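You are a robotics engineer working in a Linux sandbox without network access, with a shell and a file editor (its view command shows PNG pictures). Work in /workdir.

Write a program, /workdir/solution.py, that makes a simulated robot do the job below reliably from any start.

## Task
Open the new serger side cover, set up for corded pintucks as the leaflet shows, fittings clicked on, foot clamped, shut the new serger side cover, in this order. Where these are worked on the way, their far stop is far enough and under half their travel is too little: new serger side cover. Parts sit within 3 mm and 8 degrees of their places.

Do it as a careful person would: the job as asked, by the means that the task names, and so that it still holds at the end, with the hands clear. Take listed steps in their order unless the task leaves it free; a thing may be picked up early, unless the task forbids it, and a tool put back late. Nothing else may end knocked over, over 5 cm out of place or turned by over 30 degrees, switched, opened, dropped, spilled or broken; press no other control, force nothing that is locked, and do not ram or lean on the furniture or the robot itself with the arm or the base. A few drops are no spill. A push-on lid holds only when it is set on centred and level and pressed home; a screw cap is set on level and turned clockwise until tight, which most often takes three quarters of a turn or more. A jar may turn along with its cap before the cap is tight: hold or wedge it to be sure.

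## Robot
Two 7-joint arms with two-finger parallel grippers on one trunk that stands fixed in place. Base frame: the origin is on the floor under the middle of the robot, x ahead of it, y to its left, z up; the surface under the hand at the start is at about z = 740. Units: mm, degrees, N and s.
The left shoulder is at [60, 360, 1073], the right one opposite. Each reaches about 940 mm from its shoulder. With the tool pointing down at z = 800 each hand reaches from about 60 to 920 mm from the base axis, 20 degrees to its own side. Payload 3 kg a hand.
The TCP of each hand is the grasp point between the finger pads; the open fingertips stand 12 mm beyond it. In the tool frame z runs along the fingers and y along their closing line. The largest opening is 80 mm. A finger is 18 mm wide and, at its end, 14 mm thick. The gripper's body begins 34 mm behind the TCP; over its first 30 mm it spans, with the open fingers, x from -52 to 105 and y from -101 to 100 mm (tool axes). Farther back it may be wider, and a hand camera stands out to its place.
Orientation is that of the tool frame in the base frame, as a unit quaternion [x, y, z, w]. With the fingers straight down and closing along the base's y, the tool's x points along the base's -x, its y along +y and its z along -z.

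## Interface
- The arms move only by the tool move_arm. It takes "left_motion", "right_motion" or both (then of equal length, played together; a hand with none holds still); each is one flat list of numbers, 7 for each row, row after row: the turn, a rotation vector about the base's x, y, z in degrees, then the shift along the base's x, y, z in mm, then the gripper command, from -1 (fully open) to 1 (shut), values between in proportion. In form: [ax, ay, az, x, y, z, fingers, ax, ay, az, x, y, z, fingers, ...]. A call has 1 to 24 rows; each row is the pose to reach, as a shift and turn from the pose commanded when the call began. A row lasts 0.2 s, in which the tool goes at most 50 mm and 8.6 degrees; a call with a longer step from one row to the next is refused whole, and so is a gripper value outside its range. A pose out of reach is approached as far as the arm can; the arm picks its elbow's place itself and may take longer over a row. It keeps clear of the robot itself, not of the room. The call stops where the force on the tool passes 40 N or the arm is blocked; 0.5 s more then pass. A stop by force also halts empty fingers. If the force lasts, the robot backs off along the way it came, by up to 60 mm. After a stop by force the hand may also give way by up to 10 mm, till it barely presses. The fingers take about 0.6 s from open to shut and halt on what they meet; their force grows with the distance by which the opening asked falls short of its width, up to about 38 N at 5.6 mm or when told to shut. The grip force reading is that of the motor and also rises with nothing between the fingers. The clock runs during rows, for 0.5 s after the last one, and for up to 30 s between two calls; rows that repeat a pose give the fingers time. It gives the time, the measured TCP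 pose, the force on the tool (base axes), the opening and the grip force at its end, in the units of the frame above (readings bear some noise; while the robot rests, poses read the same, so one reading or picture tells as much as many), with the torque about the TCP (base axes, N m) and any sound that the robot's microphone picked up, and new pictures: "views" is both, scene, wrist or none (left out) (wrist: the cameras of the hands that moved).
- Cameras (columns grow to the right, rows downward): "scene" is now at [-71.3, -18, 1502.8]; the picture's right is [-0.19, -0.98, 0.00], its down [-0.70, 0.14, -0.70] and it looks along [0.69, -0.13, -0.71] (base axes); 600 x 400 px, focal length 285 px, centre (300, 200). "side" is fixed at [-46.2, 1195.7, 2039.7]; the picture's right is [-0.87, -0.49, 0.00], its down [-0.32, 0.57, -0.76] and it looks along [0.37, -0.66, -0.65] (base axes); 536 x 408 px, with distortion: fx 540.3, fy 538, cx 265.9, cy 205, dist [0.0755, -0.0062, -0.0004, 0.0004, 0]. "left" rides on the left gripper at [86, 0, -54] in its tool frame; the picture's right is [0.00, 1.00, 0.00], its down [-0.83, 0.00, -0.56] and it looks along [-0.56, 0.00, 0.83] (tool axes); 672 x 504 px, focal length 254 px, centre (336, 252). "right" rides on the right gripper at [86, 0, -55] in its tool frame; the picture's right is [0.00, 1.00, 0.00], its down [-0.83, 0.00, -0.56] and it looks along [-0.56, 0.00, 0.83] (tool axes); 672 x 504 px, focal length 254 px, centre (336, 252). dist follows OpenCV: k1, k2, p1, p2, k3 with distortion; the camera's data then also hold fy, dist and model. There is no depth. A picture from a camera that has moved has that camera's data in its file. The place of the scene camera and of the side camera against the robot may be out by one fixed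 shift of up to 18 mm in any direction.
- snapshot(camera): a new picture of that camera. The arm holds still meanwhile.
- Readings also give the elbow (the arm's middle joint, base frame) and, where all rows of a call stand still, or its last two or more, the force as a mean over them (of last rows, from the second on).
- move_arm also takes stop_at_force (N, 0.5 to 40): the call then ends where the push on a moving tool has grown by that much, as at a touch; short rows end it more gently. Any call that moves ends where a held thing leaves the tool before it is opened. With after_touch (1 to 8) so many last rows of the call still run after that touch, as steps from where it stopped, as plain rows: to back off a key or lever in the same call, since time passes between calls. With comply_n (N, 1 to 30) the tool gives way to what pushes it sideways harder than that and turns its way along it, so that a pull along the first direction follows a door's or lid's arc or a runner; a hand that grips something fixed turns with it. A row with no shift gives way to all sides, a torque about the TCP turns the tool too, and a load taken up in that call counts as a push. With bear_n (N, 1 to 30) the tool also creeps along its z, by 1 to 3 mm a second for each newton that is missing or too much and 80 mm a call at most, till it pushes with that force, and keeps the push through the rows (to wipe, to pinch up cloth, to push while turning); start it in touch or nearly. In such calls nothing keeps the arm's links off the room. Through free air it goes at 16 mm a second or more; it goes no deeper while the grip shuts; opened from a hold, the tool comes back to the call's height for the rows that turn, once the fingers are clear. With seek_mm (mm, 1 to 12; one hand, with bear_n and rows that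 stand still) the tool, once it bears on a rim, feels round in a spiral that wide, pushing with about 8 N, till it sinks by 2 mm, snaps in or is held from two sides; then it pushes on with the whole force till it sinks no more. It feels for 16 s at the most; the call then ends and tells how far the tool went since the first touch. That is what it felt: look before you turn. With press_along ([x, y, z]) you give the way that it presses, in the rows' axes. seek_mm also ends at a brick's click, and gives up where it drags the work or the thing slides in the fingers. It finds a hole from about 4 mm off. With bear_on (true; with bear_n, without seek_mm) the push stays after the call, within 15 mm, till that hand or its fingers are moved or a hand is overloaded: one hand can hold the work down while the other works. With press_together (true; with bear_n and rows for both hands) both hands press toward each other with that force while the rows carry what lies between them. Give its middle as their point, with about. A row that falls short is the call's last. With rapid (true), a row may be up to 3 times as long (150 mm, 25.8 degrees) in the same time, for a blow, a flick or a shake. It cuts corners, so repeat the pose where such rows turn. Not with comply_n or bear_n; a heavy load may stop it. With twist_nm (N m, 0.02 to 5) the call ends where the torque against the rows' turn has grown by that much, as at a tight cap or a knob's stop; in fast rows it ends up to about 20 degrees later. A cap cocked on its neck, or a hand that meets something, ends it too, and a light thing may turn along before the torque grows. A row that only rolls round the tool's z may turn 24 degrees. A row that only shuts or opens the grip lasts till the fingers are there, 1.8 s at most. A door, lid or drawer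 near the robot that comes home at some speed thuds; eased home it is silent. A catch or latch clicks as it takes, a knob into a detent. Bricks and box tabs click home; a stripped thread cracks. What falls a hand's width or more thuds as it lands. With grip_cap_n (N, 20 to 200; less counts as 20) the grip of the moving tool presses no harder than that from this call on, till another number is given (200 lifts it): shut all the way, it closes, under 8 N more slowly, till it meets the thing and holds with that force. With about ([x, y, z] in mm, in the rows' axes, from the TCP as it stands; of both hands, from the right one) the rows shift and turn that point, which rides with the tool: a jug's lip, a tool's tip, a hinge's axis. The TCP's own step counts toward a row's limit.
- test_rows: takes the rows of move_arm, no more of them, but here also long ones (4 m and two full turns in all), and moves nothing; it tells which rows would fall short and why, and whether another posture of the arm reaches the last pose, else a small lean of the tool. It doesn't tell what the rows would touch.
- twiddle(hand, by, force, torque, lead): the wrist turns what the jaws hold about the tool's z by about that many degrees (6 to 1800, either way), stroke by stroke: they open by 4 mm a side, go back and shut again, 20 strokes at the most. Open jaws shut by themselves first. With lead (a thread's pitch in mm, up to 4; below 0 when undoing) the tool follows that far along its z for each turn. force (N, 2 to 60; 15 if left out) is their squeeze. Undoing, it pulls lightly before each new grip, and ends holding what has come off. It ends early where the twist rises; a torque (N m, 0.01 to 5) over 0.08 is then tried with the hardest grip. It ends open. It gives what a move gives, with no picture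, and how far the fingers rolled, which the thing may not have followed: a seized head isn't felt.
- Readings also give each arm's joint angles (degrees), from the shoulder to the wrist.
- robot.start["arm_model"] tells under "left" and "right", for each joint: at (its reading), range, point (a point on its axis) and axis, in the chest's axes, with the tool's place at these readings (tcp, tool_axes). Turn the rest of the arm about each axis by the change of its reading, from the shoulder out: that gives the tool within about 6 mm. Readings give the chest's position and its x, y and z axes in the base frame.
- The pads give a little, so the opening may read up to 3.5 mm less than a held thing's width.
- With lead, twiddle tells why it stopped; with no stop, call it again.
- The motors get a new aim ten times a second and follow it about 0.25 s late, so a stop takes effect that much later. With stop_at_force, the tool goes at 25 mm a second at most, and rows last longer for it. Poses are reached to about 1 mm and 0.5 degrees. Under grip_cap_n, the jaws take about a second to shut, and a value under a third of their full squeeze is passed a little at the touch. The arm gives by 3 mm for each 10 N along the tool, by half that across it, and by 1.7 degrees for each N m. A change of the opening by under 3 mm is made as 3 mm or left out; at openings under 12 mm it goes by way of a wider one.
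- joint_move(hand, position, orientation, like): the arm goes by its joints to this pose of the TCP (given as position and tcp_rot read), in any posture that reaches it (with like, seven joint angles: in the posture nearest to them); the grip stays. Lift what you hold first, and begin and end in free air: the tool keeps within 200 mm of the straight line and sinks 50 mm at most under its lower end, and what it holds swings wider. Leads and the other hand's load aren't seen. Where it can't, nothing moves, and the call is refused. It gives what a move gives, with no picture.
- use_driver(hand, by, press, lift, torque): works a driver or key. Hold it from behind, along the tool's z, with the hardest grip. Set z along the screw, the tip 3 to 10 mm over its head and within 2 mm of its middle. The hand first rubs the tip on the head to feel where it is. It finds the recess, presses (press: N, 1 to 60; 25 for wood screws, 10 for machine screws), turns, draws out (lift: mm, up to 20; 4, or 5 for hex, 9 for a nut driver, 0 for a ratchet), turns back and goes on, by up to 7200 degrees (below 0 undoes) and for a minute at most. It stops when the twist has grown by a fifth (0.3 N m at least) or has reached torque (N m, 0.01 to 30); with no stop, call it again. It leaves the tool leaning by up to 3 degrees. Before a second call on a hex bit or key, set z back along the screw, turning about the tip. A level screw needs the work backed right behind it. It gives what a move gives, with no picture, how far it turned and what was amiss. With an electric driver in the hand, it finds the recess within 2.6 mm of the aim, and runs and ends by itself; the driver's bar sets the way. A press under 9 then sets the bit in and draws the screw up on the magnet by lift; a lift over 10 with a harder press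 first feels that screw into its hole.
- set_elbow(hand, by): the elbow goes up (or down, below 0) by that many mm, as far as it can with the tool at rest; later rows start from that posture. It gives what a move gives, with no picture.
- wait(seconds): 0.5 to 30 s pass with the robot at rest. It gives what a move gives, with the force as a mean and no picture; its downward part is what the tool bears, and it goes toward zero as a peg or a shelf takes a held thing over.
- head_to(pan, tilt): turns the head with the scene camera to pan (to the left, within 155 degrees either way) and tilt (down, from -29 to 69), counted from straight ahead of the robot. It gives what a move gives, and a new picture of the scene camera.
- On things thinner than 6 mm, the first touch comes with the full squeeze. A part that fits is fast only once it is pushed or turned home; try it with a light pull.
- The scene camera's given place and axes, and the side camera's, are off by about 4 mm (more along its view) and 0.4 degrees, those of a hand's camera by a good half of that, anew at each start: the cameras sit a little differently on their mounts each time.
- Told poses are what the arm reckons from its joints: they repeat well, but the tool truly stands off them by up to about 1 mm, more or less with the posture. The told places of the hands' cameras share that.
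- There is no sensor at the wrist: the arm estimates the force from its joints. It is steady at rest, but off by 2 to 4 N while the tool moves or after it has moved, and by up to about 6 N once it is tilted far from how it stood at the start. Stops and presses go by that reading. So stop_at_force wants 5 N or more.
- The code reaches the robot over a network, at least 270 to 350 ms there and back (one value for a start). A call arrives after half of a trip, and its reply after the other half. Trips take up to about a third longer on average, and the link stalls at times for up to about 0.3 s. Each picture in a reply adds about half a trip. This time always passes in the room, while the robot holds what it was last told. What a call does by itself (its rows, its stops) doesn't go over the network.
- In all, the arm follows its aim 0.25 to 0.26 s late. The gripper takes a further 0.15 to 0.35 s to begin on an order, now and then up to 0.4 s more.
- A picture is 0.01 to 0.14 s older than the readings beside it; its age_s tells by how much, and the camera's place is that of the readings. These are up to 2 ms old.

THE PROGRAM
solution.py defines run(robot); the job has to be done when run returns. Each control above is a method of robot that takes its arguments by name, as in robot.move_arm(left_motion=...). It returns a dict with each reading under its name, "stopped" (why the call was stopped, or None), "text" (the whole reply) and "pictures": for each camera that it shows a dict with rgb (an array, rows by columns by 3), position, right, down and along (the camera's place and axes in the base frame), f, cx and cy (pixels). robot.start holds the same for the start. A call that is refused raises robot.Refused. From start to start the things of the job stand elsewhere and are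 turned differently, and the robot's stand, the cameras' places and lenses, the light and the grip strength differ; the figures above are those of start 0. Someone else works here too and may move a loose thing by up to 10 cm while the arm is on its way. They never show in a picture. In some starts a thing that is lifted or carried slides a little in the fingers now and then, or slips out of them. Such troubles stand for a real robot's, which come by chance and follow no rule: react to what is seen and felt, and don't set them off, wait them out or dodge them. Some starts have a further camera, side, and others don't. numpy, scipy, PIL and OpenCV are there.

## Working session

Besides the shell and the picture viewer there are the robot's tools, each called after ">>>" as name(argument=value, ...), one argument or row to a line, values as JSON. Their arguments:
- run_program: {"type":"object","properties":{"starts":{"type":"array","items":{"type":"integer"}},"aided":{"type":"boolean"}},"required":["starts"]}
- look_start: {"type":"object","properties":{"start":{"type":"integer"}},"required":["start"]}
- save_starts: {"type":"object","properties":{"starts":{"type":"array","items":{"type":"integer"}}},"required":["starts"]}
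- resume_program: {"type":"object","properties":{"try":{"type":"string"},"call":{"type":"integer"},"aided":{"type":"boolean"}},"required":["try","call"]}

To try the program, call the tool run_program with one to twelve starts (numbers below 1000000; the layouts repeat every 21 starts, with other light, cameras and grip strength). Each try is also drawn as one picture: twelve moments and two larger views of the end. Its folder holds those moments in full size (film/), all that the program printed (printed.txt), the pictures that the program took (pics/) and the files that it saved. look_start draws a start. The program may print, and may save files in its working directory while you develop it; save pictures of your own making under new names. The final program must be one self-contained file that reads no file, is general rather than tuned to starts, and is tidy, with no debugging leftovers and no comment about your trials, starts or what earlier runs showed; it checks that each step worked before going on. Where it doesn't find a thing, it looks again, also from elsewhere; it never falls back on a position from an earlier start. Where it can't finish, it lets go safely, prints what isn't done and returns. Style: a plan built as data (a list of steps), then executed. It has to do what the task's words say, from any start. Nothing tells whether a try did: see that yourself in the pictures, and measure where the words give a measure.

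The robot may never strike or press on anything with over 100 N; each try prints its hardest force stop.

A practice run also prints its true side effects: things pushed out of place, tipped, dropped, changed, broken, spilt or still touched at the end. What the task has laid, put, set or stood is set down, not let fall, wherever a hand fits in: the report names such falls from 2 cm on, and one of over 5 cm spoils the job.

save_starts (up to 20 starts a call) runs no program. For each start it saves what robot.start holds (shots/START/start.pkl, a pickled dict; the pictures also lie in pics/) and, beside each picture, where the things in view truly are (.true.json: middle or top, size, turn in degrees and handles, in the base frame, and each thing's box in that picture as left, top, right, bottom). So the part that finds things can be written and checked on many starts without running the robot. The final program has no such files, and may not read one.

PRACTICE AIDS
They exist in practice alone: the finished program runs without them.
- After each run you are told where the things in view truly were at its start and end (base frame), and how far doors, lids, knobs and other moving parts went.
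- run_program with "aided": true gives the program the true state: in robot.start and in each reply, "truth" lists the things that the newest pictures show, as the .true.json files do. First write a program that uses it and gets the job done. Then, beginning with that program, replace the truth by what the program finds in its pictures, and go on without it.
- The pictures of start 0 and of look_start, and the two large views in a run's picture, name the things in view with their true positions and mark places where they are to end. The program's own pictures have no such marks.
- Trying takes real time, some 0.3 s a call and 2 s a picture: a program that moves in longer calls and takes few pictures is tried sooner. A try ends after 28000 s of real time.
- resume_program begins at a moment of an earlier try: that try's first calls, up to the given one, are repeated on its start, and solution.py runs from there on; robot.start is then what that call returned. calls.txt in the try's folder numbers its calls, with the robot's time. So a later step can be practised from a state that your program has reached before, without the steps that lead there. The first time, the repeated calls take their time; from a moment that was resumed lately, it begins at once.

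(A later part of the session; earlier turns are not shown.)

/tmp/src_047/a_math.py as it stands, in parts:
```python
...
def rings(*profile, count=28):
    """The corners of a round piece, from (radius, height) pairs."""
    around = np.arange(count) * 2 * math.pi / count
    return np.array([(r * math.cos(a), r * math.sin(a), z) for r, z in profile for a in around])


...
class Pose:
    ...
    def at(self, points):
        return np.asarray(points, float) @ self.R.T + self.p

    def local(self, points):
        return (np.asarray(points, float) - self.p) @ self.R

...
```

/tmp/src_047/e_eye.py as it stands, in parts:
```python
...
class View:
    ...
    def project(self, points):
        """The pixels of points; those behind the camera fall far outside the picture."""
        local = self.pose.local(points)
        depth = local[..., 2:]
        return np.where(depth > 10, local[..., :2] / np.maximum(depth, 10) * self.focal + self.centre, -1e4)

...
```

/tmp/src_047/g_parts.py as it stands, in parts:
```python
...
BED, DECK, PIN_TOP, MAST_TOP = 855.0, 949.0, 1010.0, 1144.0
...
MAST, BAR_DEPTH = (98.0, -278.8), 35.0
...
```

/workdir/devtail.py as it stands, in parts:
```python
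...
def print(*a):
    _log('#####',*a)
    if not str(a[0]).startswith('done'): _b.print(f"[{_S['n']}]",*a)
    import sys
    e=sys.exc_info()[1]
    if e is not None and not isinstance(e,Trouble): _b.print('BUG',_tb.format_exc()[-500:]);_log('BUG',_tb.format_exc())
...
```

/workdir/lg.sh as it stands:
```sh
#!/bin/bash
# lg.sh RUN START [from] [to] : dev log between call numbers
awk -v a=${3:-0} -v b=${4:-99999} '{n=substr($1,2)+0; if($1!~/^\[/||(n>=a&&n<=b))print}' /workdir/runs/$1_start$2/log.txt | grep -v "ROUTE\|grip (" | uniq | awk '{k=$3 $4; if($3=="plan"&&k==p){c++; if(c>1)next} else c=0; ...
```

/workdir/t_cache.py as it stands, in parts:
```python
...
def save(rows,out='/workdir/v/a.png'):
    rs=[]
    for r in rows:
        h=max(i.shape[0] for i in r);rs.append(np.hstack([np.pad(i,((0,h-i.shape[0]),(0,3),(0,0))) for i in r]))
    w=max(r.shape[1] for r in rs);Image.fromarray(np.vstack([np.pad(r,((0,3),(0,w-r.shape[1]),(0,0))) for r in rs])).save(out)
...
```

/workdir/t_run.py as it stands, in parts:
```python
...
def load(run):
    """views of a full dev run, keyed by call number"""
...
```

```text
truly, parts that move: new serger side cover turns from 0 (shut) to 55 (open) degrees: -0 at the start, -0 to 55 on the way, 0 at the end; new serger stitch length dial turns from 0 (shut) to 180 (open) degrees: 90 at the start, 90 to 90 on the way, 90 at the end; new serger hem selector slides from 0 (shut) to 14 (open) mm: -0 at the start, -0 to -0 on the way, -0 at the end; new serger speed slider slides from 0 (shut) to 20 (open) mm: 0 at the start, 0 to 0 on the way, 0 at the end; new serger presser foot lever turns from 0 (shut) to 50 (open) degrees: 0 at the start, 0 to 50 on the way, 50 at the end; new serger presser bar slides from 0 (shut) to 7 (open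) mm: 0 at the start, 0 to 6.5 on the way, 6.5 at the end; new serger needle bar slides from 0 (shut) to 14 (open) mm: -0 at the start, -0 to -0 on the way, -0 at the end; new serger threading door turns from 0 (shut) to 85 (open) degrees: -0 at the start, -0 to -0 on the way, -0 at the end
calls 467 cpu 105

start 51: the program ran to its end; ended at 1215 s after 626 calls; force stops 0; side effects: none; picture: runs/047_start51/film.png
truly, at the start (base frame, mm): new serger side cover middle [479.0, 131.0, 809.0], turned to -0.0 degrees (shut 0.0, open 55.0); corded tuck foot middle [605.0, 420.0, 764.0], turned -90.0 degrees; cone holder middle [612.0, -165.0, 762.0], turned -122.0 degrees; serger cone middle [773.0, -327.0, 796.0], turned -70.0 degrees; cone holder middle [575.0, -318.0, 762.0], turned -74.0 degrees; serger cone middle [660.0, -354.0, 796.0], turned -104.0 degrees; cone holder middle [541.0, -441.0, 762.0], turned -68.0 degrees; serger cone middle [712.0, -222.0, 796.0], turned -65.0 degrees; cord reel middle [514.0, -173.0, 758.0], turned -119.0 degrees; pintuck guide middle [609.0, 369.0, 763.0], turned -90.0 degrees; reel cap middle [515.0, -240.0, 746.0], turned -102.0 degrees; thread bar middle [902.0, -188.0, 840.0], turned -171.0 degrees; new serger hem selector middle [571.0, -82.0, 964.0], slid to -0.0 (shut 0.0, open 14.0); new serger stitch length dial middle [622.0, -133.0, 962.0], turned to 90.0 degrees (shut 0.0, open 180.0); new serger speed slider middle [526.0, 50.0, 959.0], slid to 0.0 (shut 0.0, open 20.0); new serger presser foot lever middle [491.0, 198.0, 912.0], turned to 0.0 degrees (shut 0.0, open 50.0)
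truly, at the end (base frame, mm): new serger side cover middle [461.0, 179.0, 806.0], turned to 55.0 degrees (shut 0.0, open 55.0); corded tuck foot middle [514.0, 93.0, 859.0], turned -68.0 degrees; cone holder middle [771.0, -93.0, 971.0], turned -73.0 degrees; serger cone middle [724.0, 47.0, 1009.0], turned -65.0 degrees; cone holder middle [750.0, -20.0, 971.0], turned -124.0 degrees; serger cone middle [751.0, -20.0, 1009.0], turned 146.0 degrees; cone holder middle [726.0, 48.0, 971.0], turned 111.0 degrees; serger cone middle [772.0, -95.0, 1009.0], turned -40.0 degrees; cord reel middle [686.0, -130.0, 967.0], turned 1.0 degrees; pintuck guide middle [470.0, 82.0, 856.0], turned -71.0 degrees; reel cap middle [685.0, -130.0, 991.0], turned -82.0 degrees; thread bar middle [681.0, -25.0, 1198.0], turned -62.0 degrees; new serger presser foot lever middle [496.0, 200.0, 900.0], turned to 50.0 degrees (shut 0.0, open 50.0)
truly, parts that move: new serger side cover turns from 0 (shut) to 55 (open) degrees: -0 at the start, -0 to 55 on the way, 55 at the end; new serger hem selector slides from 0 (shut) to 14 (open) mm: -0 at the start, -0 to -0 on the way, -0 at the end; new serger stitch length dial turns from 0 (shut) to 180 (open) degrees: 90 at the start, 90 to 90 on the way, 90 at the end; new serger speed slider slides from 0 (shut) to 20 (open) mm: 0 at the start, 0 to 0 on the way, 0 at the end; new serger presser foot lever turns from 0 (shut) to 50 (open) degrees: 0 at the start, 0 to 50 on the way, 50 at the end; new serger presser bar slides from 0 (shut) to 7 (open) mm: 0 at the start, 0 to 6.5 on the way, 6.5 at the end; new serger needle bar slides from 0 (shut) to 14 (open) mm: -0 at the start, -0 to -0 on the way, -0 at the end; new serger looper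 cover turns from 0 (shut) to 80 (open) degrees: 0 at the start, 0 to 0 on the way, -0 at the end
[494] trouble: click the bar home: the thread bar has snapped in askew
[514] trouble: click the bar home: the thread bar hasn't snapped in
[532] trouble: click the bar home: the thread bar hasn't snapped in
[550] trouble: click the bar home: the thread bar hasn't snapped in
[568] trouble: click the bar home: the thread bar hasn't snapped in
[585] trouble: click the bar home: the thread bar hasn't snapped in
[603] trouble: click the bar home: the thread bar hasn't snapped in
[621] trouble: click the bar home: the thread bar hasn't snapped in
[626] not done: click the bar home; shut the side cover; take the hands clear
calls 626 cpu 120

start 52: the program ran to its end; ended at 1063 s after 520 calls; force stops 0; side effects: none; picture: runs/047_start52/film.png
truly, at the start (base frame, mm): new serger side cover middle [429.0, -19.0, 809.0], turned to -0.0 degrees (shut 0.0, open 55.0); corded tuck foot middle [541.0, 328.0, 764.0], turned -96.0 degrees; cone holder middle [530.0, -390.0, 762.0], turned -81.0 degrees; serger cone middle [626.0, -480.0, 796.0], turned -94.0 degrees; cone holder middle [450.0, -387.0, 762.0], turned -82.0 degrees; serger cone middle [717.0, -536.0, 796.0], turned -70.0 degrees; cone holder middle [538.0, -595.0, 762.0], turned -86.0 degrees; serger cone middle [652.0, -400.0, 796.0], turned -103.0 degrees; cord reel middle [505.0, -307.0, 758.0], turned -118.0 degrees; pintuck guide middle [539.0, 277.0, 763.0], turned -96.0 degrees; reel cap middle [455.0, -501.0, 746.0], turned -96.0 degrees; thread bar middle [887.0, -411.0, 840.0], turned 154.0 degrees; new serger hem selector middle [521.0, -232.0, 964.0], slid to -0.0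 (shut 0.0, open 14.0); new serger stitch length dial middle [572.0, -283.0, 962.0], turned to 90.0 degrees (shut 0.0, open 180.0); new serger speed slider middle [476.0, -100.0, 959.0], slid to 0.0 (shut 0.0, open 20.0); new serger presser foot lever middle [441.0, 48.0, 912.0], turned to 0.0 degrees (shut 0.0, open 50.0)
truly, at the end (base frame, mm): new serger side cover middle [429.0, -19.0, 809.0], turned to 0.0 degrees (shut 0.0, open 55.0); corded tuck foot middle [464.0, -56.0, 859.0], turned -70.0 degrees; cone holder middle [675.0, -103.0, 971.0], turned 144.0 degrees; serger cone middle [675.0, -104.0, 1009.0], turned -94.0 degrees; cone holder middle [721.0, -244.0, 971.0], turned -7.0 degrees; serger cone middle [700.0, -172.0, 1009.0], turned -30.0 degrees; cone holder middle [700.0, -170.0, 971.0], turned 4.0 degrees; serger cone middle [722.0, -245.0, 1009.0], turned -63.0 degrees; cord reel middle [635.0, -280.0, 967.0], turned -28.0 degrees; pintuck guide middle [420.0, -68.0, 856.0], turned -70.0 degrees; reel cap middle [635.0, -280.0, 991.0], turned -67.0 degrees; thread bar middle [636.0, -172.0, 1198.0], turned -70.0 degrees; new serger stitch length dial middle [572.0, -283.0, 962.0], turned to 90.0 degrees (shut 0.0, open 180.0); new serger hem selector middle [521.0, -232.0, 964.0], slid to -0.0 (shut 0.0, open 14.0)
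truly, parts that move: new serger side cover turns from 0 (shut) to 55 (open) degrees: -0 at the start, -0 to 55 on the way, 0 at the end; new serger hem selector slides from 0 (shut) to 14 (open) mm: -0 at the start, -0 to -0 on the way, -0 at the end; new serger stitch length dial turns from 0 (shut) to 180 (open) degrees: 90 at the start, 90 to 90 on the way, 90 at the end; new serger speed slider slides from 0 (shut) to 20 (open) mm: 0 at the start, 0 to 0 on the way, 0 at the end; new serger presser foot lever turns from 0 (shut) to 50 (open) degrees: 0 at the start, 0 to 50 on the way, 50 at the end; new serger threading door turns from 0 (shut) to 85 (open) degrees: -0 at the start, -0 to -0 on the way, -0 at the end; new serger presser bar slides from 0 (shut) to 7 (open) mm: 0 at the start, 0 to 6.5 on the way, 6.5 at the end; new serger needle bar slides from 0 (shut) to 14 (open) mm: -0 at the start, -0 to -0 on the way, -0 at the end
calls 520 cpu 104

start 53: the program ran to its end; ended at 1194 s after 561 calls; force stops 0; side effects: none; picture: runs/047_start53/film.png
truly, at the start (base frame, mm): new serger side cover middle [479.0, 31.0, 809.0], turned to -0.0 degrees (shut 0.0, open 55.0); corded tuck foot middle [601.0, 253.0, 764.0], turned -53.0 degrees; cone holder middle [536.0, -216.0, 762.0], turned -81.0 degrees; serger cone middle [739.0, -421.0, 796.0], turned -102.0 degrees; cone holder middle [618.0, -378.0, 762.0], turned -79.0 degrees; serger cone middle [699.0, -515.0, 796.0], turned -82.0 degrees; cone holder middle [556.0, -547.0, 762.0], turned -66.0 degrees; serger cone middle [705.0, -327.0, 796.0], turned -110.0 degrees; cord reel middle [512.0, -352.0, 758.0], turned -100.0 degrees; pintuck guide middle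 [635.0, 215.0, 763.0], turned -53.0 degrees; reel cap middle [399.0, -408.0, 746.0], turned -88.0 degrees; thread bar middle [921.0, -310.0, 840.0], turned -180.0 degrees; new serger stitch length dial middle [622.0, -233.0, 962.0], turned to 90.0 degrees (shut 0.0, open 180.0); new serger hem selector middle [571.0, -182.0, 964.0], slid to -0.0 (shut 0.0, open 14.0); new serger speed slider middle [526.0, -50.0, 959.0], slid to 0.0 (shut 0.0, open 20.0); new serger presser foot lever middle [491.0, 98.0, 912.0], turned to 0.0 degrees (shut 0.0, open 50.0)
truly, at the end (base frame, mm): new serger side cover middle [479.0, 31.0, 809.0], turned to 0.0 degrees (shut 0.0, open 55.0); corded tuck foot middle [514.0, -7.0, 859.0], turned -69.0 degrees; cone holder middle [772.0, -194.0, 971.0], turned -22.0 degrees; serger cone middle [725.0, -53.0, 1009.0], turned 164.0 degrees; cone holder middle [725.0, -52.0, 971.0], turned 125.0 degrees; serger cone middle [751.0, -120.0, 1009.0], turned -62.0 degrees; cone holder middle [750.0, -119.0, 971.0], turned 132.0 degrees; serger cone middle [772.0, -195.0, 1009.0], turned -80.0 degrees; cord reel middle [685.0, -230.0, 967.0], turned 26.0 degrees; pintuck guide middle [470.0, -18.0, 856.0], turned -70.0 degrees; reel cap middle [686.0, -230.0, 991.0], turned -58.0 degrees; thread bar middle [686.0, -122.0, 1198.0], turned -70.0 degrees; new serger stitch length dial middle [622.0, -233.0, 962.0], turned to 90.0 degrees (shut 0.0, open 180.0); new serger hem selector middle [571.0, -182.0, 964.0], slid to -0.0 (shut 0.0, open 14.0)
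truly, parts that move: new serger side cover turns from 0 (shut) to 55 (open) degrees: -0 at the start, -0 to 55 on the way, 0 at the end; new serger stitch length dial turns from 0 (shut) to 180 (open) degrees: 90 at the start, 90 to 90 on the way, 90 at the end; new serger hem selector slides from 0 (shut) to 14 (open) mm: -0 at the start, -0 to -0 on the way, -0 at the end; new serger speed slider slides from 0 (shut) to 20 (open) mm: 0 at the start, 0 to 0 on the way, 0 at the end; new serger presser foot lever turns from 0 (shut) to 50 (open) degrees: 0 at the start, 0 to 50 on the way, 50 at the end; new serger threading door turns from 0 (shut) to 85 (open) degrees: -0 at the start, -0 to -0 on the way, -0 at the end; new serger needle bar slides from 0 (shut) to 14 (open) mm: -0 at the start, -0 to -0 on the way, -0 at the end; new serger presser bar slides from 0 (shut) to 7 (open) mm: 0 at the start, 0 to 6.6 on the way, 6.6 at the end
[233] trouble: put a cone holder on the middle pin: no longer in its place: reel
[336] trouble: put the orange cone on the left pin: what was gripped has slipped out of the fingers
calls 561 cpu 133

start 54: the program ran to its end; ended at 599 s after 258 calls; force stops 0; side effects: none; picture: runs/047_start54/film.png
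truly, at the start (base frame, mm): new serger side cover middle [429.0, -19.0, 809.0], turned to -0.0 degrees (shut 0.0, open 55.0); corded tuck foot middle [525.0, 162.0, 764.0], turned -118.0 degrees; cone holder middle [461.0, -367.0, 762.0], turned -116.0 degrees; serger cone middle [717.0, -449.0, 796.0], turned -79.0 degrees; cone holder middle [622.0, -493.0, 762.0], turned -116.0 degrees; serger cone middle [653.0, -603.0, 796.0], turned -91.0 degrees; cone holder middle [531.0, -463.0, 762.0], turned -82.0 degrees; serger cone middle [617.0, -362.0, 796.0], turned -103.0 degrees; cord reel middle [466.0, -256.0, 758.0], turned -67.0 degrees; pintuck guide middle [505.0, 115.0, 763.0], turned -118.0 degrees; reel cap middle [447.0, -440.0, 746.0], turned -67.0 degrees; thread bar middle [800.0, -324.0, 840.0], turned -159.0 degrees; new serger stitch length dial middle [572.0, -283.0, 962.0], turned to 90.0 degrees (shut 0.0, open 180.0); new serger hem selector middle [521.0, -232.0, 964.0], slid to -0.0 (shut 0.0, open 14.0); new serger speed slider middle [476.0, -100.0, 959.0], slid to 0.0 (shut 0.0, open 20.0); new serger presser foot lever middle [441.0, 48.0, 912.0], turned to 0.0 degrees (shut 0.0, open 50.0)
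truly, at the end (base frame, mm): new serger side cover middle [411.0, 30.0, 806.0], turned to 55.0 degrees (shut 0.0, open 55.0); corded tuck foot middle [458.0, -59.0, 859.0], turned -69.0 degrees; cone holder middle [461.0, -367.0, 762.0], turned -116.0 degrees; serger cone middle [717.0, -449.0, 796.0], turned -79.0 degrees; cone holder middle [622.0, -493.0, 762.0], turned -116.0 degrees; serger cone middle [653.0, -603.0, 796.0], turned -91.0 degrees; cone holder middle [531.0, -463.0, 762.0], turned -82.0 degrees; serger cone middle [617.0, -362.0, 796.0], turned -103.0 degrees; cord reel middle [466.0, -256.0, 758.0], turned -67.0 degrees; pintuck guide middle [398.0, -130.0, 862.0], turned -22.0 degrees; reel cap middle [447.0, -440.0, 746.0], turned -67.0 degrees; thread bar middle [800.0, -324.0, 840.0], turned -159.0 degrees; new serger stitch length dial middle [572.0, -283.0, 962.0], turned to 90.0 degrees (shut 0.0, open 180.0); new serger hem selector middle [521.0, -232.0, 964.0], slid to -0.0 (shut 0.0, open 14.0)
truly, parts that move: new serger side cover turns from 0 (shut) to 55 (open) degrees: -0 at the start, -0 to 55 on the way, 55 at the end; new serger stitch length dial turns from 0 (shut) to 180 (open) degrees: 90 at the start, 90 to 90 on the way, 90 at the end; new serger hem selector slides from 0 (shut) to 14 (open) mm: -0 at the start, -0 to -0 on the way, -0 at the end; new serger speed slider slides from 0 (shut) to 20 (open) mm: 0 at the start, 0 to 0 on the way, 0 at the end; new serger presser foot lever turns from 0 (shut) to 50 (open) degrees: 0 at the start, 0 to 0 on the way, 0 at the end; new serger threading door turns from 0 (shut) to 85 (open) degrees: -0 at the start, -0 to -0 on the way, -0 at the end; new serger presser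 bar slides from 0 (shut) to 7 (open) mm: 0 at the start, 0 to 0 on the way, 0 at the end; new serger needle bar slides from 0 (shut) to 14 (open) mm: -0 at the start, -0 to -0 on the way, -0 at the end
[138] trouble: slide the foot under the presser bar: the right hand was stopped: stopped in row 12 (right hand): the force on the tool changed by as much as was asked; the commanded pose now lies on the row's line, as far along as the tool got
[155] trouble: slide the foot under the presser bar: the foot isn't to be seen
[210] trouble: slide the foot under the presser bar: no hand can bring the foot to its place
[219] trouble: slide the foot under the presser bar: no hand can bring the foot to its place
[230] trouble: slide the foot under the presser bar: no hand can bring the foot to its place
[241] trouble: slide the foot under the presser bar: no hand can bring the foot to its place
[247] trouble: slide the foot under the presser bar: no hand can bring the foot to its place
[256] trouble: slide the foot under the presser bar: no hand can bring the foot to its place
[258] not done: slide the foot under the presser bar; clamp the foot with the lever; try the foot with a light pull; click the guide into its pocket; put a cone holder on the middle pin; put a cone holder on the left pin; put a cone holder on the right pin; put the yellow cone on the middle pin; put the orange cone on the left pin; put the blue cone on the right pin; put the cord reel on the front pin; click the cap on over the reel; stand the thread bar in the mast; turn the bar's long arm to the left; click the bar home; shut the side cover; take the hands clear
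calls 258 cpu 128

start 56: the program ran to its end; ended at 1014 s after 494 calls; force stops 0; side effects: none; picture: runs/047_start56/film.png
truly, at the start (base frame, mm): new serger side cover middle [479.0, 131.0, 809.0], turned to -0.0 degrees (shut 0.0, open 55.0); corded tuck foot middle [504.0, 335.0, 764.0], turned -58.0 degrees; cone holder middle [652.0, -220.0, 762.0], turned -115.0 degrees; serger cone middle [764.0, -317.0, 796.0], turned -73.0 degrees; cone holder middle [569.0, -318.0, 762.0], turned -97.0 degrees; serger cone middle [672.0, -326.0, 796.0], turned -91.0 degrees; cone holder middle [554.0, -395.0, 762.0], turned -93.0 degrees; serger cone middle [536.0, -124.0, 796.0], turned -79.0 degrees; cord reel middle [403.0, -207.0, 758.0], turned -93.0 degrees; pintuck guide middle [535.0, 294.0, 763.0], turned -58.0 degrees; reel cap middle [508.0, -225.0, 746.0], turned -89.0 degrees; thread bar middle [928.0, -217.0, 840.0], turned -177.0 degrees; new serger hem selector middle [571.0, -82.0, 964.0], slid to -0.0 (shut 0.0, open 14.0); new serger stitch length dial middle [622.0, -133.0, 962.0], turned to 90.0 degrees (shut 0.0, open 180.0); new serger speed slider middle [526.0, 50.0, 959.0], slid to 0.0 (shut 0.0, open 20.0); new serger presser foot lever middle [491.0, 198.0, 912.0], turned to 0.0 degrees (shut 0.0, open 50.0)
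truly, at the end (base frame, mm): new serger side cover middle [479.0, 131.0, 809.0], turned to 0.1 degrees (shut 0.0, open 55.0); corded tuck foot middle [514.0, 93.0, 859.0], turned -71.0 degrees; cone holder middle [771.0, -94.0, 971.0], turned -130.0 degrees; serger cone middle [724.0, 47.0, 1009.0], turned -68.0 degrees; cone holder middle [750.0, -20.0, 971.0], turned -157.0 degrees; serger cone middle [749.0, -19.0, 1009.0], turned 159.0 degrees; cone holder middle [726.0, 48.0, 971.0], turned 92.0 degrees; serger cone middle [771.0, -94.0, 1009.0], turned -59.0 degrees; cord reel middle [685.0, -129.0, 967.0], turned 102.0 degrees; pintuck guide middle [470.0, 82.0, 856.0], turned -70.0 degrees; reel cap middle [685.0, -130.0, 991.0], turned -58.0 degrees; thread bar middle [687.0, -22.0, 1198.0], turned -71.0 degrees; new serger presser foot lever middle [496.0, 200.0, 900.0], turned to 50.0 degrees (shut 0.0, open 50.0)
truly, parts that move: new serger side cover turns from 0 (shut) to 55 (open) degrees: -0 at the start, -0 to 55 on the way, 0.1 at the end; new serger hem selector slides from 0 (shut) to 14 (open) mm: -0 at the start, -0 to -0 on the way, -0 at the end; new serger stitch length dial turns from 0 (shut) to 180 (open) degrees: 90 at the start, 90 to 90 on the way, 90 at the end; new serger speed slider slides from 0 (shut) to 20 (open) mm: 0 at the start, 0 to 0 on the way, 0 at the end; new serger presser foot lever turns from 0 (shut) to 50 (open) degrees: 0 at the start, 0 to 50 on the way, 50 at the end; new serger threading door turns from 0 (shut) to 85 (open) degrees: -0 at the start, -0 to -0 on the way, -0 at the end; new serger presser bar slides from 0 (shut) to 7 (open) mm: 0 at the start, 0 to 6.5 on the way, 6.5 at the end; new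 serger needle bar slides from 0 (shut) to 14 (open) mm: -0 at the start, -0 to -0 on the way, -0 at the end
calls 494 cpu 121

start 60: the program ran to its end; ended at 962 s after 458 calls; force stops 0; side effects: none; picture: runs/047_start60/film.png
truly, at the start (base frame, mm): new serger side cover middle [479.0, 131.0, 809.0], turned to -0.0 degrees (shut 0.0, open 55.0); corded tuck foot middle [523.0, 464.0, 764.0], turned -96.0 degrees; cone holder middle [575.0, -252.0, 762.0], turned -87.0 degrees; serger cone middle [741.0, -335.0, 796.0], turned -108.0 degrees; cone holder middle [657.0, -216.0, 762.0], turned -125.0 degrees; serger cone middle [694.0, -417.0, 796.0], turned -92.0 degrees; cone holder middle [536.0, -429.0, 762.0], turned -65.0 degrees; serger cone middle [555.0, -127.0, 796.0], turned -121.0 degrees; cord reel middle [486.0, -204.0, 758.0], turned -84.0 degrees; pintuck guide middle [521.0, 413.0, 763.0], turned -96.0 degrees; reel cap middle [487.0, -273.0, 746.0], turned -83.0 degrees; thread bar middle [904.0, -250.0, 840.0], turned 180.0 degrees; new serger presser foot lever middle [491.0, 198.0, 912.0], turned to 0.0 degrees (shut 0.0, open 50.0); new serger speed slider middle [526.0, 50.0, 959.0], slid to 0.0 (shut 0.0, open 20.0); new serger hem selector middle [571.0, -82.0, 964.0], slid to -0.0 (shut 0.0, open 14.0); new serger presser bar middle [550.0, 107.0, 898.0], slid to 0.0 (shut 0.0, open 7.0)
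truly, at the end (base frame, mm): new serger side cover middle [479.0, 131.0, 809.0], turned to 0.0 degrees (shut 0.0, open 55.0); corded tuck foot middle [514.0, 94.0, 859.0], turned -69.0 degrees; cone holder middle [750.0, -21.0, 971.0], turned 158.0 degrees; serger cone middle [725.0, 46.0, 1009.0], turned -104.0 degrees; cone holder middle [771.0, -94.0, 971.0], turned -55.0 degrees; serger cone middle [750.0, -20.0, 1009.0], turned -142.0 degrees; cone holder middle [726.0, 48.0, 971.0], turned 122.0 degrees; serger cone middle [772.0, -94.0, 1009.0], turned -75.0 degrees; cord reel middle [685.0, -130.0, 967.0], turned 87.0 degrees; pintuck guide middle [470.0, 82.0, 856.0], turned -70.0 degrees; reel cap middle [686.0, -130.0, 991.0], turned -53.0 degrees; thread bar middle [686.0, -22.0, 1198.0], turned -69.0 degrees
truly, parts that move: new serger side cover turns from 0 (shut) to 55 (open) degrees: -0 at the start, -0 to 55 on the way, 0 at the end; new serger presser foot lever turns from 0 (shut) to 50 (open) degrees: 0 at the start, 0 to 50 on the way, 50 at the end; new serger speed slider slides from 0 (shut) to 20 (open) mm: 0 at the start, 0 to 0 on the way, 0 at the end; new serger hem selector slides from 0 (shut) to 14 (open) mm: -0 at the start, -0 to -0 on the way, -0 at the end; new serger presser bar slides from 0 (shut) to 7 (open) mm: 0 at the start, 0 to 6.6 on the way, 6.6 at the end; new serger stitch length dial turns from 0 (shut) to 180 (open) degrees: 90 at the start, 90 to 90 on the way, 90 at the end; new serger needle bar slides from 0 (shut) to 14 (open) mm: -0 at the start, -0 to -0 on the way, -0 at the end; new serger feed dog slides from 0 (shut) to 5 (open) mm: 0 at the start, 0 to 0 on the way, 0 at the end
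calls 458 cpu 118
```

```bash
cd /workdir; N=60 ./lg.sh 047 54 52 160; grep -c . /tmp/mc_round.txt; grep -c FAIL /tmp/mc_round.txt
```

```text
[53 t132]   touch short 0.8 [99.1, 117.2, 772.9]
[54 t133]   HOLD foot 17.8
[62 t151]   carried 88 top 1096
[65 t156]   call move_arm left [-69.4, -70.4, 869.9] F [-0.1, -0.1, -2.6] gap 17.8 [] stopped in row 8 (left hand): the force  
[65 t156]   touch short 4.4 [-69.4, -70.4, 869.9]
[65 t156]   set_down height 0.4
[68 t161]   look left [-68.8, -70.0, 924.2] az 20 tilt 30 gap 29.9
[68 t161]   measure follow_up foot True [-64.1, -70.6, 855.0] yaw -90.4 lean 0 by [-0.0, -0.2, 0.0] [0.94]
[68 t161] ##### done: lay the foot ready on the needle plate
[69 t164]   plan left [97.0, 59.1, 836.5] az -10 tilt 0 None 0.0s [69.0, 14.0, -15.0, 127.0, -42.0, 39.0, 108.0]
[69 t164]   plan left [75.7, 42.8, 836.5] az -55 tilt 0 None 0.0s [69.0, 14.0, -15.0, 127.0, -42.0, 39.0, 108.0]
[75 t175]   look left [65.3, 82.6, 844.3] az -55 tilt 30 gap 79.7
[79 t184]   look left [70.1, 82.2, 844.2] az -100 tilt 30 gap 79.7
[79 t184]   measure spot guide True [66.6, 76.2, 756.0] yaw -138.5 lean 0 by [0.0, -0.4, 0.0] [0.86, 0.91]
[79 t184]   move guide left tilt 30 30 az -118 -22 room 6 11 [0.0, 0.0, 45.0] bed [-116.0, -118.0, 855.0] yaw -42.0 lean 0 offset 0.0 [0.0, 0.0, 0.0] 0s
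[83 t192]   look left [64.8, 75.2, 923.7] az -118 tilt 30 gap 26.3
[86 t196]   look left [65.2, 74.7, 828.7] az -118 tilt 30 gap 26.3
[86 t196]   measure approach guide True [66.3, 76.4, 756.0] yaw -138.0 lean 0 by [-0.3, 0.1, 0.0] [0.99]
[86 t196]   measure approach guide True [66.3, 76.6, 756.0] yaw -138.4 lean 0 by [-0.0, 0.2, 0.0] [1.0, 1.0]
[88 t201]   touch short 0.4 [64.6, 75.3, 774.0]
[89 t202]   HOLD guide 9.0
[96 t218]   carried 120 top 1099
[99 t223]   call move_arm left [-114.9, -118.9, 873.0] F [1.0, 0.5, -0.5] gap 8.8 [] stopped in row 7 (left hand): the force  
[99 t223]   touch short 4.0 [-114.9, -118.9, 873.0]
[99 t223]   set_down height -0.1
[102 t228]   look left [-115.6, -118.9, 928.1] az -22 tilt 30 gap 25.9
[102 t228]   measure follow_up guide True [-116.4, -117.7, 855.0] yaw -42.0 lean 0 by [-0.5, 0.2, 0.0] [0.95]
[102 t228] ##### done: lay the guide ready on the bed
[110 t247]   touch short 0.8 [-29.7, 15.0, 836.1]
[115 t261] ##### done: open the side cover
[121 t273]   look right [-115.1, -70.1, 924.9] az 20 tilt -0 gap 79.9
[121 t273]   plate [1.2, -0.7, -0.3] yaw -0.1 lean 0
[121 t273]   at plate foot [-64.4, -70.4, 855.3] -90.0
[130 t293]   call move_arm right [-82.3, -71.1, 869.8] F [-1.3, 0.3, -0.9] gap 30.2 [] stopped in row 9 (right hand): the force 
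[130 t293]   touch short 2.8 [-82.3, -71.1, 869.8]
[136 t304]   call move_arm right [-54.1, -70.8, 869.9] F [-0.8, -1.1, -1.8] gap 18.2 [] stopped in row 12 (right hand): the forc 
[138 t308] ##### trouble: slide the foot under the presser bar: the right hand was stopped: stopped in row 12 (right hand): the force on the tool changed by as much as was asked; t
[145 t324]   look right [-115.3, -70.0, 925.0] az 20 tilt 0 gap 79.9
[145 t324]   plate [0.5, -0.4, -0.5] yaw 0.1 lean 0
[145 t324]   plan right [-29.3, -77.0, 936.0] az 10 tilt 0 None 0.0s [32.0, -7.0, 8.0, 151.0, 1.0, 36.0, 19.0]
[145 t324]   plan right [-35.1, -50.9, 936.0] az 55 tilt 0 None 0.0s [32.0, -7.0, 8.0, 151.0, 1.0, 36.0, 19.0]
[148 t328]   look right [-72.2, -69.4, 943.4] az 10 tilt 30 gap 79.9
[148 t328]   plan right [-70.8, -75.8, 943.1] az 55 tilt 30 None 0.0s [10.0, -7.0, 24.0, 153.0, -61.0, 11.0, 83.0]
[148 t328]   plan right [-65.2, -79.4, 943.1] az 100 tilt 30 None 0.0s [10.0, -7.0, 24.0, 153.0, -61.0, 11.0, 83.0]
[155 t342]   look right [-103.6, -14.9, 908.0] az 145 tilt -30 gap 79.9
[155 t342]   measure spot foot False [-63.4, -70.9, 855.0] yaw -90.1 lean 0 by [0.0, 0.0, 0.0] [0.27, 0.23]
[155 t342]   candidates foot 2 [] 3s
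[155 t342]   find foot False [-63.4, -70.9, 855.0] yaw -90.1 lean 0 2.7s
[155 t342] ##### trouble: slide the foot under the presser bar: the foot isn't to be seen
120
26
```

```bash
cd /workdir && N=50 ./lg.sh 047 51 440 500; echo; N=40 ./lg.sh 047 44 535 592
```

```text
[440 t910]   JOINTS right 7 [128.0, -60.0, -88.0, 92.0, -144.0, -1.0, -6.0] -> [119.0, -64.0, -80.0, 107.0, -145.0, 6.0, -8.0] model [119.0, -63.0, -80.0, 106.0, -148.0, 6.0, -4.0]
[441 t912]   look right [42.2, -323.4, 1284.0] az -100 tilt -128 gap 25.9
[441 t912]   measure follow_up bar True [97.2, -278.8, 1109.2] yaw 86.4 lean 1 by [-0.0, -0.1, -0.6] [0.8]
[441 t912]   move bar right tilt -90 -90 az 177 -107 room 12 12 [0.0, 0.0, 0.0] mast [98.0, -278.8, 1109.0] yaw 90.0 lean 0 offset 0.0 [0.0, 0.0, 0.0] 0s
[443 t914]   look right [-14.9, -370.8, 1324.6] az 189 tilt -62 gap 25.9
[445 t917]   look right [38.5, -355.3, 1284.4] az 189 tilt -62 gap 25.9
[445 t917]   measure approach bar True [97.2, -278.8, 1109.1] yaw 82.3 lean 1 by [-0.0, -0.0, -0.1] [0.76]
[445 t917]   measure approach bar True [97.1, -278.8, 1109.1] yaw 83.7 lean 1 by [-0.0, 0.0, 0.0] [0.62, 0.77]
[448 t923]   touch short 0.6 [88.5, -338.3, 1284.1]
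[453 t931]   look right [39.4, -353.8, 1284.2] az 160 tilt -33 gap 26.6
[453 t931]   measure follow_up bar True [97.3, -278.8, 1109.1] yaw 85.9 lean 1 by [0.1, -0.0, 0.0] [0.81]
[453 t931]   move bar right tilt -90 -90 az 181 -107 room 12 12 [0.0, 0.0, 0.0] mast [98.0, -278.8, 1109.0] yaw 90.0 lean 0 offset 0.0 [0.0, 0.0, 0.0] 0s
[455 t934]   look right [-15.4, -369.3, 1325.2] az 194 tilt -68 gap 26.6
[457 t936]   look right [38.1, -354.3, 1284.3] az 194 tilt -68 gap 26.6
[457 t936]   measure approach bar True [97.0, -278.7, 1109.1] yaw 86.2 lean 1 by [-0.3, 0.0, 0.1] [0.82]
[457 t936]   measure approach bar True [96.9, -278.7, 1109.1] yaw 87.2 lean 1 by [-0.1, -0.0, -0.0] [0.65, 0.8]
[460 t942]   touch short 0.6 [92.3, -339.6, 1284.7]
[465 t950]   look right [43.9, -354.7, 1285.4] az 176 tilt -45 gap 26.6
[465 t950]   measure follow_up bar True [96.9, -278.7, 1108.7] yaw 88.8 lean 2 by [-0.0, 0.0, -0.4] [0.69]
[465 t950] ##### done: turn the bar's long arm to the left
[472 t966]   call move_arm right [97.6, -275.3, 1302.0] F [1.1, -1.3, -1.1] gap 0.0 [] stopped in row 9 (right hand): the force 
[473 t968]   call move_arm right [97.8, -275.8, 1301.9] F [1.6, -0.2, 0.4] gap 0.0 [] stopped in row 7 (right hand): the force 
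[473 t968]   touch short 6.6 [97.8, -275.8, 1301.9]
[479 t977]   call move_arm right [95.1, -274.8, 1300.5] F [1.7, -0.5, 20.1] gap 0.0 ['heard: snap']  
[480 t978]   press True [94.9, -273.8, 1300.8]
[484 t983]   look right [51.9, -275.1, 1363.9] az 200 tilt -50 gap 0.0
[484 t983]   measure follow_up bar False [96.9, -278.7, 1108.7] yaw 88.8 lean 2 by [0.0, 0.0, 0.0] [0.22]
[491 t997]   look left [34.2, -198.1, 1398.0] az -10 tilt 30 gap 79.9
[491 t997]   plan left [-94.3, -287.9, 1272.6] az -145 tilt -60 None 0.0s [10.0, 13.0, 33.0, 65.0, -22.0, 78.0, 31.0]
[494 t1003]   look left [200.5, -63.0, 1272.7] az 80 tilt -60 gap 79.9
[494 t1003]   measure spot bar False [96.9, -278.7, 1108.7] yaw 88.8 lean 2 by [0.0, 0.0, 0.0] [0.31, 0.38]
[494 t1003]   candidates bar 2 ['[97.1, -279.3, 1107.7] yaw 98.5 lean 0'] 2s
[494 t1003]   find bar True [97.1, -279.3, 1107.7] yaw 98.5 lean 0 2.4s
[494 t1003] ##### trouble: click the bar home: the thread bar has snapped in askew
[500 t1019]   call move_arm right [94.3, -279.6, 1300.7] F [1.7, -0.5, -0.1] gap 0.0 [] stopped in row 8 (right hand): the force 

[536 t1187]   touch short 0.3 [74.4, -584.9, 924.5]
[537 t1189]   HOLD bar 7.8
[538 t1191]   plan right [95.4, -342.3, 1338.3] az -101 tilt -118 (110, np.int64(110)) 12.8s [9.0, 35.0, -7.0, 99.0, -132.0, 52.0, 61.0]
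[546 t1222]   carried 110 top 1374
[547 t1223]   look right [95.1, -342.3, 1338.5] az -20 tilt 160 gap 8.2
[547 t1223]   SLID in hand [-3.2, 0.0, 2.1] [0.0, 0.0, 0.0]
[550 t1228]   call move_arm right [94.6, -347.0, 1315.4] F [-0.3, 0.5, 0.7] gap 8.2 [] stopped in row 6 (right hand): the force 
[551 t1230]   call move_arm right [94.4, -346.9, 1315.6] F [0.2, -1.6, 2.0] gap 8.2 [] stopped in row 3 (right hand): the force 
[551 t1230]   touch short 39.3 [94.4, -346.9, 1315.6]
[551 t1230]   set_down height 32.3
[553 t1233]   look right [95.1, -345.4, 1337.4] az 115 tilt 25 gap 8.2
[553 t1233]   SLID in hand [0.3, 0.0, -0.2] [0.0, 0.0, 0.0]
[556 t1238]   call move_arm right [94.6, -342.8, 1313.8] F [-0.8, -1.3, 1.3] gap 8.2 [] stopped in row 6 (right hand): the force 
[557 t1240]   call move_arm right [94.2, -343.6, 1313.4] F [-1.3, -2.4, 2.1] gap 8.2 [] stopped in row 3 (right hand): the force 
[557 t1240]   touch short 37.1 [94.2, -343.6, 1313.4]
[557 t1240]   set_down height 30.1
[559 t1242]   look right [95.6, -341.4, 1337.9] az 88 tilt 52 gap 8.2
[559 t1242]   SLID in hand [-0.0, -0.0, 0.2] [0.0, 0.0, 0.0]
[562 t1248]   call move_arm right [94.2, -350.1, 1315.8] F [-1.1, -0.8, 1.5] gap 8.2 [] stopped in row 6 (right hand): the force 
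[563 t1249]   call move_arm right [94.1, -350.2, 1315.8] F [-1.9, -0.5, 2.1] gap 8.2 [] stopped in row 3 (right hand): the force 
[563 t1249]   touch short 39.5 [94.1, -350.2, 1315.8]
[563 t1249]   set_down height 32.5
[565 t1252]   look right [95.3, -348.3, 1337.9] az 115 tilt 25 gap 8.2
[565 t1252]   SLID in hand [0.4, -0.0, -0.0] [0.0, 0.0, 0.0]
[568 t1257]   call move_arm right [94.3, -339.2, 1315.5] F [-1.6, 0.3, 1.8] gap 8.2 [] stopped in row 6 (right hand): the force 
[569 t1259]   call move_arm right [94.4, -339.7, 1315.3] F [-1.4, -0.8, 1.6] gap 8.2 [] stopped in row 3 (right hand): the force 
[569 t1259]   touch short 39.0 [94.4, -339.7, 1315.3]
[569 t1259]   set_down height 32.0
[571 t1262]   look right [95.1, -337.9, 1338.3] az 142 tilt -2 gap 8.2
[571 t1262]   SLID in hand [-0.2, 0.0, -0.2] [0.0, 0.0, 0.0]
[574 t1267]   call move_arm right [94.3, -352.8, 1315.3] F [-1.6, -0.9, 1.7] gap 8.2 [] stopped in row 6 (right hand): the force 
[575 t1268]   call move_arm right [93.6, -353.7, 1315.0] F [-1.0, -1.2, 2.8] gap 8.2 [] stopped in row 3 (right hand): the force 
[575 t1268]   touch short 38.7 [93.6, -353.7, 1315.0]
[575 t1268]   set_down height 31.7
[577 t1271]   look right [95.1, -351.0, 1337.5] az 96 tilt 43 gap 8.2
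[577 t1271]   SLID in hand [-0.4, 0.0, 0.4] [0.0, 0.0, 0.0]
[580 t1276]   call move_arm right [97.8, -346.5, 1315.7] F [-1.0, -1.2, 2.3] gap 8.2 [] stopped in row 6 (right hand): the force 
[581 t1278]   call move_arm right [98.2, -348.0, 1315.2] F [-1.2, -2.2, 2.4] gap 8.2 [] stopped in row 3 (right hand): the force 
[581 t1278]   touch short 38.9 [98.2, -348.0, 1315.2]
[581 t1278]   set_down height 31.9
```

```bash
cd /workdir && cat t_run.py; cat mont.py | head -20; sed -n '/def overlay/,/^def truth/p' t_fit.py; N=50 ./lg.sh 047 44 520 537;  N=50 ./lg.sh 047 44 582 630
```

```text
from t_fit import *
def load(run):
    """views of a full dev run, keyed by call number"""
    import re
    d=[x for x in glob.glob(f'/workdir/runs/{run}*') if os.path.isdir(x)][0]
    s=int(d.split('start')[1]);rig=Rig(Fake(s%21))
    P=pickle.load(open(d+'/views.pkl','rb'))
    for h in (rig.left,rig.right): h.correction=Pose(*P['corr'][h.side])
    fs=sorted(glob.glob(d+'/pics/*_left.png')+glob.glob(d+'/pics/*_right.png'))[2:]
    assert len(fs)==len(P['views']),(len(fs),len(P['views']))
    class L(dict):
        def __missing__(self,n):
            k=[i for i,v in enumerate(P['views']) if v['n']==n][0];v=P['views'][k]
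            self[n]=load_view(rig,fs[k],v['gap'],Pose(*v['tool']));self[n].truth=v.get('truth');self[n].name=str(n);return self[n]
    V=L();V.ns=[v['n'] for v in P['views']]
    return rig,V,(Pose(*P['serger']) if P['serger'] else None),s
import sys,glob
from PIL import Image, ImageDraw
def mont(files,out,cols=2,scale=1.0,rot=True,box=None):
    ims=[]
    for f in files:
        im=Image.open(f).convert('RGB')
        if rot and ('left' in f or 'right' in f): im=im.rotate(180)
        if box: im=im.crop(box)
        if scale!=1: im=im.resize((int(im.width*scale),int(im.height*scale)),Image.LANCZOS)
        ImageDraw.Draw(im).text((3,3),f.split('/')[-1][:-4],fill=(255,255,0)); ims.append(im)
    w=max(i.width for i in ims);h=max(i.height for i in ims)
    W=Image.new('RGB',(w*cols,h*((len(ims)+cols-1)//cols)))
    for i,im in enumerate(ims): W.paste(im,((i%cols)*w,(i//cols)*h))
    W.save(out)
def overlay(v,shape,pose,half=40,s=4,gain=1.0,found=True):
    c=v.project(pose.at(np.vstack([p for _,p in shape.pieces] or [shape.edges.reshape(-1,3)]))).mean(0).round().astype(int)
    M=np.array([[s,0,-(c[0]-half)*s],[0,s,-(c[1]-half)*s]],float)
    im=cv2.warpAffine(np.uint8(np.clip(v.raw/v.white*220*gain,0,255)),M,(2*half*s,2*half*s),flags=cv2.INTER_CUBIC)
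    for col,spots,n in shape.outline(v,pose):
        px=v.project(pose.at(spots))
        if not len(px): continue
        off,clear=edges_near(v,col,px,n,2)
        for p,o,k in zip(px,off,clear):
            q=M@np.r_[p,1];cv2.circle(im,tuple(int(round(x)) for x in q),1 if s>3 else 0,(0,255,0) if k and abs(o)<1.2 else (255,0,255),-1)
    cv2.putText(im,getattr(v,'name',''),(2,10),0,0.35,(255,255,0))
    return im
KIND={'cone holder':'holder','cord reel':'reel','reel cap':'cap','corded tuck foot':'foot','pintuck guide':'guide'}
def truth(s,vs=None):
[522 t1161]   call move_arm right [54.2, -340.3, 1002.8] F [-5.3, -2.4, 19.6] gap 19.1 ['heard: snap']  
[523 t1162]   press True [54.3, -340.2, 1002.8]
[526 t1167]   look right [54.5, -340.1, 1057.1] az 86 tilt 11 gap 31.2
[526 t1167]   measure follow_up cap True [54.4, -339.5, 985.0] yaw 65.0 lean 0 by [-0.4, 0.2, 0.0] [0.93]
[526 t1167] ##### done: click the cap on over the reel
[526 t1167]   move bar right tilt -90 -90 az 119 -101 room 11 11 [0.0, 0.0, 75.0] mast [98.0, -278.8, 1109.0] yaw 90.0 lean 0 offset 0.0 [0.0, 0.0, 0.0] 0s
[531 t1178]   look right [9.4, -495.3, 964.9] az 110 tilt -54 gap 26.1
[533 t1181]   look right [42.3, -539.7, 924.8] az 110 tilt -54 gap 26.1
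[533 t1181]   measure approach bar True [136.8, -580.1, 749.8] yaw 6.7 lean 0 by [0.2, 0.2, -0.1] [0.72]
[533 t1181]   measure approach bar True [136.7, -580.0, 749.7] yaw 6.9 lean 0 by [-0.1, 0.1, -0.1] [0.78, 0.69]
[536 t1187]   touch short 0.3 [74.4, -584.9, 924.5]
[537 t1189]   HOLD bar 7.8
[583 t1281]   look right [98.4, -345.4, 1338.0] az 123 tilt 17 gap 8.2
[583 t1281]   SLID in hand [0.3, 0.0, -0.1] [0.0, 0.0, 0.0]
[586 t1286]   call move_arm right [91.0, -346.7, 1315.6] F [-1.2, -0.5, 1.0] gap 8.2 [] stopped in row 6 (right hand): the force 
[587 t1287]   call move_arm right [91.1, -346.7, 1315.5] F [-1.0, -1.3, 2.3] gap 8.2 [] stopped in row 3 (right hand): the force 
[587 t1287]   touch short 39.2 [91.1, -346.7, 1315.5]
[587 t1287]   set_down height 32.2
[589 t1290]   look right [91.0, -345.1, 1337.5] az -54 tilt -166 gap 8.2
[589 t1290]   SLID in hand [-0.6, -0.0, -0.0] [0.0, 0.0, 0.0]
[589 t1290] ##### trouble: stand the thread bar in the mast: the thread bar doesn't go into the mast
[592 t1298]   carried 79 top 1338
[593 t1299]   carried 2 top 780
[594 t1300]   look right [-48.7, -595.1, 780.3] az 60 tilt 30 gap 8.2
[597 t1306]   call move_arm right [-49.0, -594.5, 755.3] F [0.2, 0.1, 1.5] gap 8.2 [] stopped in row 10 (right hand): the forc 
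[597 t1306]   touch short 4.4 [-49.0, -594.5, 755.3]
[597 t1306]   set_down height 0.4
[600 t1311]   look right [-49.1, -595.1, 809.8] az 60 tilt 30 gap 26.1
[600 t1311]   measure follow_up bar True [-107.4, -414.8, 743.0] yaw 39.7 lean 90 by [-0.1, 3.3, -0.1] [0.82]
[600 t1311]   move bar right tilt 20 -90 az 60 -107 room 12 12 [0.0, 0.0, 45.0] mast [98.0, -278.8, 1109.0] yaw 90.0 lean 0 offset 0.0 [0.0, 0.0, 0.0] 0s
[602 t1314]   look right [-44.0, -589.2, 903.9] az 60 tilt 20 gap 26.1
[604 t1317]   look right [-44.5, -589.0, 808.9] az 60 tilt 20 gap 26.1
[604 t1317]   measure approach bar True [-105.9, -414.2, 741.0] yaw 39.7 lean 89 by [1.2, 1.2, -1.9] [0.86]
[604 t1317]   measure approach bar True [-105.6, -413.7, 740.7] yaw 39.7 lean 89 by [0.1, 0.5, -0.3] [0.67, 0.85]
[607 t1323]   call move_arm right [-43.1, -588.5, 755.2] F [0.0, -1.4, 0.6] gap 26.1 [] stopped in row 11 (right hand): the forc 
[607 t1323]   touch short 4.4 [-43.1, -588.5, 755.2]
[609 t1327] ##### trouble: stand the thread bar in the mast: something is in the way to the bar
[609 t1327]   move bar right tilt 23 -90 az 60 -107 room 12 12 [0.0, 0.0, 45.0] mast [98.0, -278.8, 1109.0] yaw 90.0 lean 0 offset 0.0 [0.0, 0.0, 0.0] 0s
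[611 t1330]   look right [-43.3, -587.8, 904.6] az 60 tilt 23 gap 26.1
[613 t1332]   look right [-43.0, -587.6, 809.8] az 60 tilt 23 gap 26.1
[613 t1332]   measure approach bar True [-105.0, -413.0, 741.0] yaw 39.7 lean 90 by [0.4, 0.9, 0.3] [0.74]
[613 t1332]   measure approach bar True [-102.7, -410.8, 739.7] yaw 39.6 lean 90 by [1.4, 2.8, -1.3] [0.68, 0.75]
[616 t1339]   call move_arm right [-39.8, -585.9, 754.6] F [-0.3, -0.9, 1.0] gap 26.1 [] stopped in row 11 (right hand): the forc 
[617 t1340]   touch short 5.8 [-39.2, -586.5, 754.5]
[619 t1344] ##### trouble: stand the thread bar in the mast: something is in the way to the bar
[619 t1344]   move bar right tilt -23 90 az -120 110 room 7 12 [0.0, 0.0, 45.0] mast [98.0, -278.8, 1109.0] yaw 90.0 lean 0 offset 0.0 [0.0, 0.0, 0.0] 0s
[624 t1355]   look right [55.1, -506.3, 904.1] az -120 tilt -23 gap 26.1
[626 t1357]   look right [55.2, -506.3, 809.6] az -120 tilt -23 gap 26.1
[626 t1357]   measure approach bar True [-109.8, -417.1, 744.2] yaw 39.5 lean 94 by [-4.5, -8.3, 4.5] [0.79]
[626 t1357]   measure approach bar True [-108.8, -416.2, 745.7] yaw 39.6 lean 93 by [0.7, 1.2, 1.5] [0.81, 0.78]
[626 t1357] ##### trouble: stand the thread bar in the mast: the bar has moved
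[626 t1357] ##### trouble: stand the thread bar in the mast: no hand can bring the bar to its place
[628 t1362] ##### not done: stand the thread bar in the mast; turn the bar's long arm to the left; click the bar home; shut the side cover; take the hands clear
```

```bash
cd /workdir && export OMP_NUM_THREADS=1 && cat > t_tmp.py <<'E'
from t_run import *
rig,V,F,s=load('047_start44')
ims=[]
for n in (547,553,559,565,571,577):
    v=V[n];c=v.project(F.at((*MAST,MAST_TOP+5))).round().astype(int);h=30;S=6
    M=np.array([[S,0,-(c[0]-h)*S],[0,S,-(c[1]-h)*S]],float)
    im=cv2.warpAffine(np.uint8(np.clip(v.raw/v.white*220,0,255)),M,(2*h*S,2*h*S),flags=cv2.INTER_CUBIC)
    for p in F.at(rings((6.5,MAST_TOP),count=12)+(*MAST,0)): cv2.circle(im,tuple(np.int32(M@np.r_[v.project(p),1])),1,(0,255,0),-1)
    ims.append(im);print(n,F.local(v.pose.p).round(),c)
Image.fromarray(np.vstack([np.hstack(ims[:3]),np.hstack(ims[3:])])).save('v/a.png')
Image.fromarray(V[547].raw).save('v/b.png')
E
python t_tmp.py
```

```text
547 [  87. -446. 1339.] [649 355]
553 [  87. -449. 1339.] [639 354]
559 [  88. -445. 1339.] [648 353]
565 [  87. -452. 1339.] [634 355]
571 [  87. -441. 1340.] [652 352]
577 [  87. -454. 1339.] [630 353]
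```

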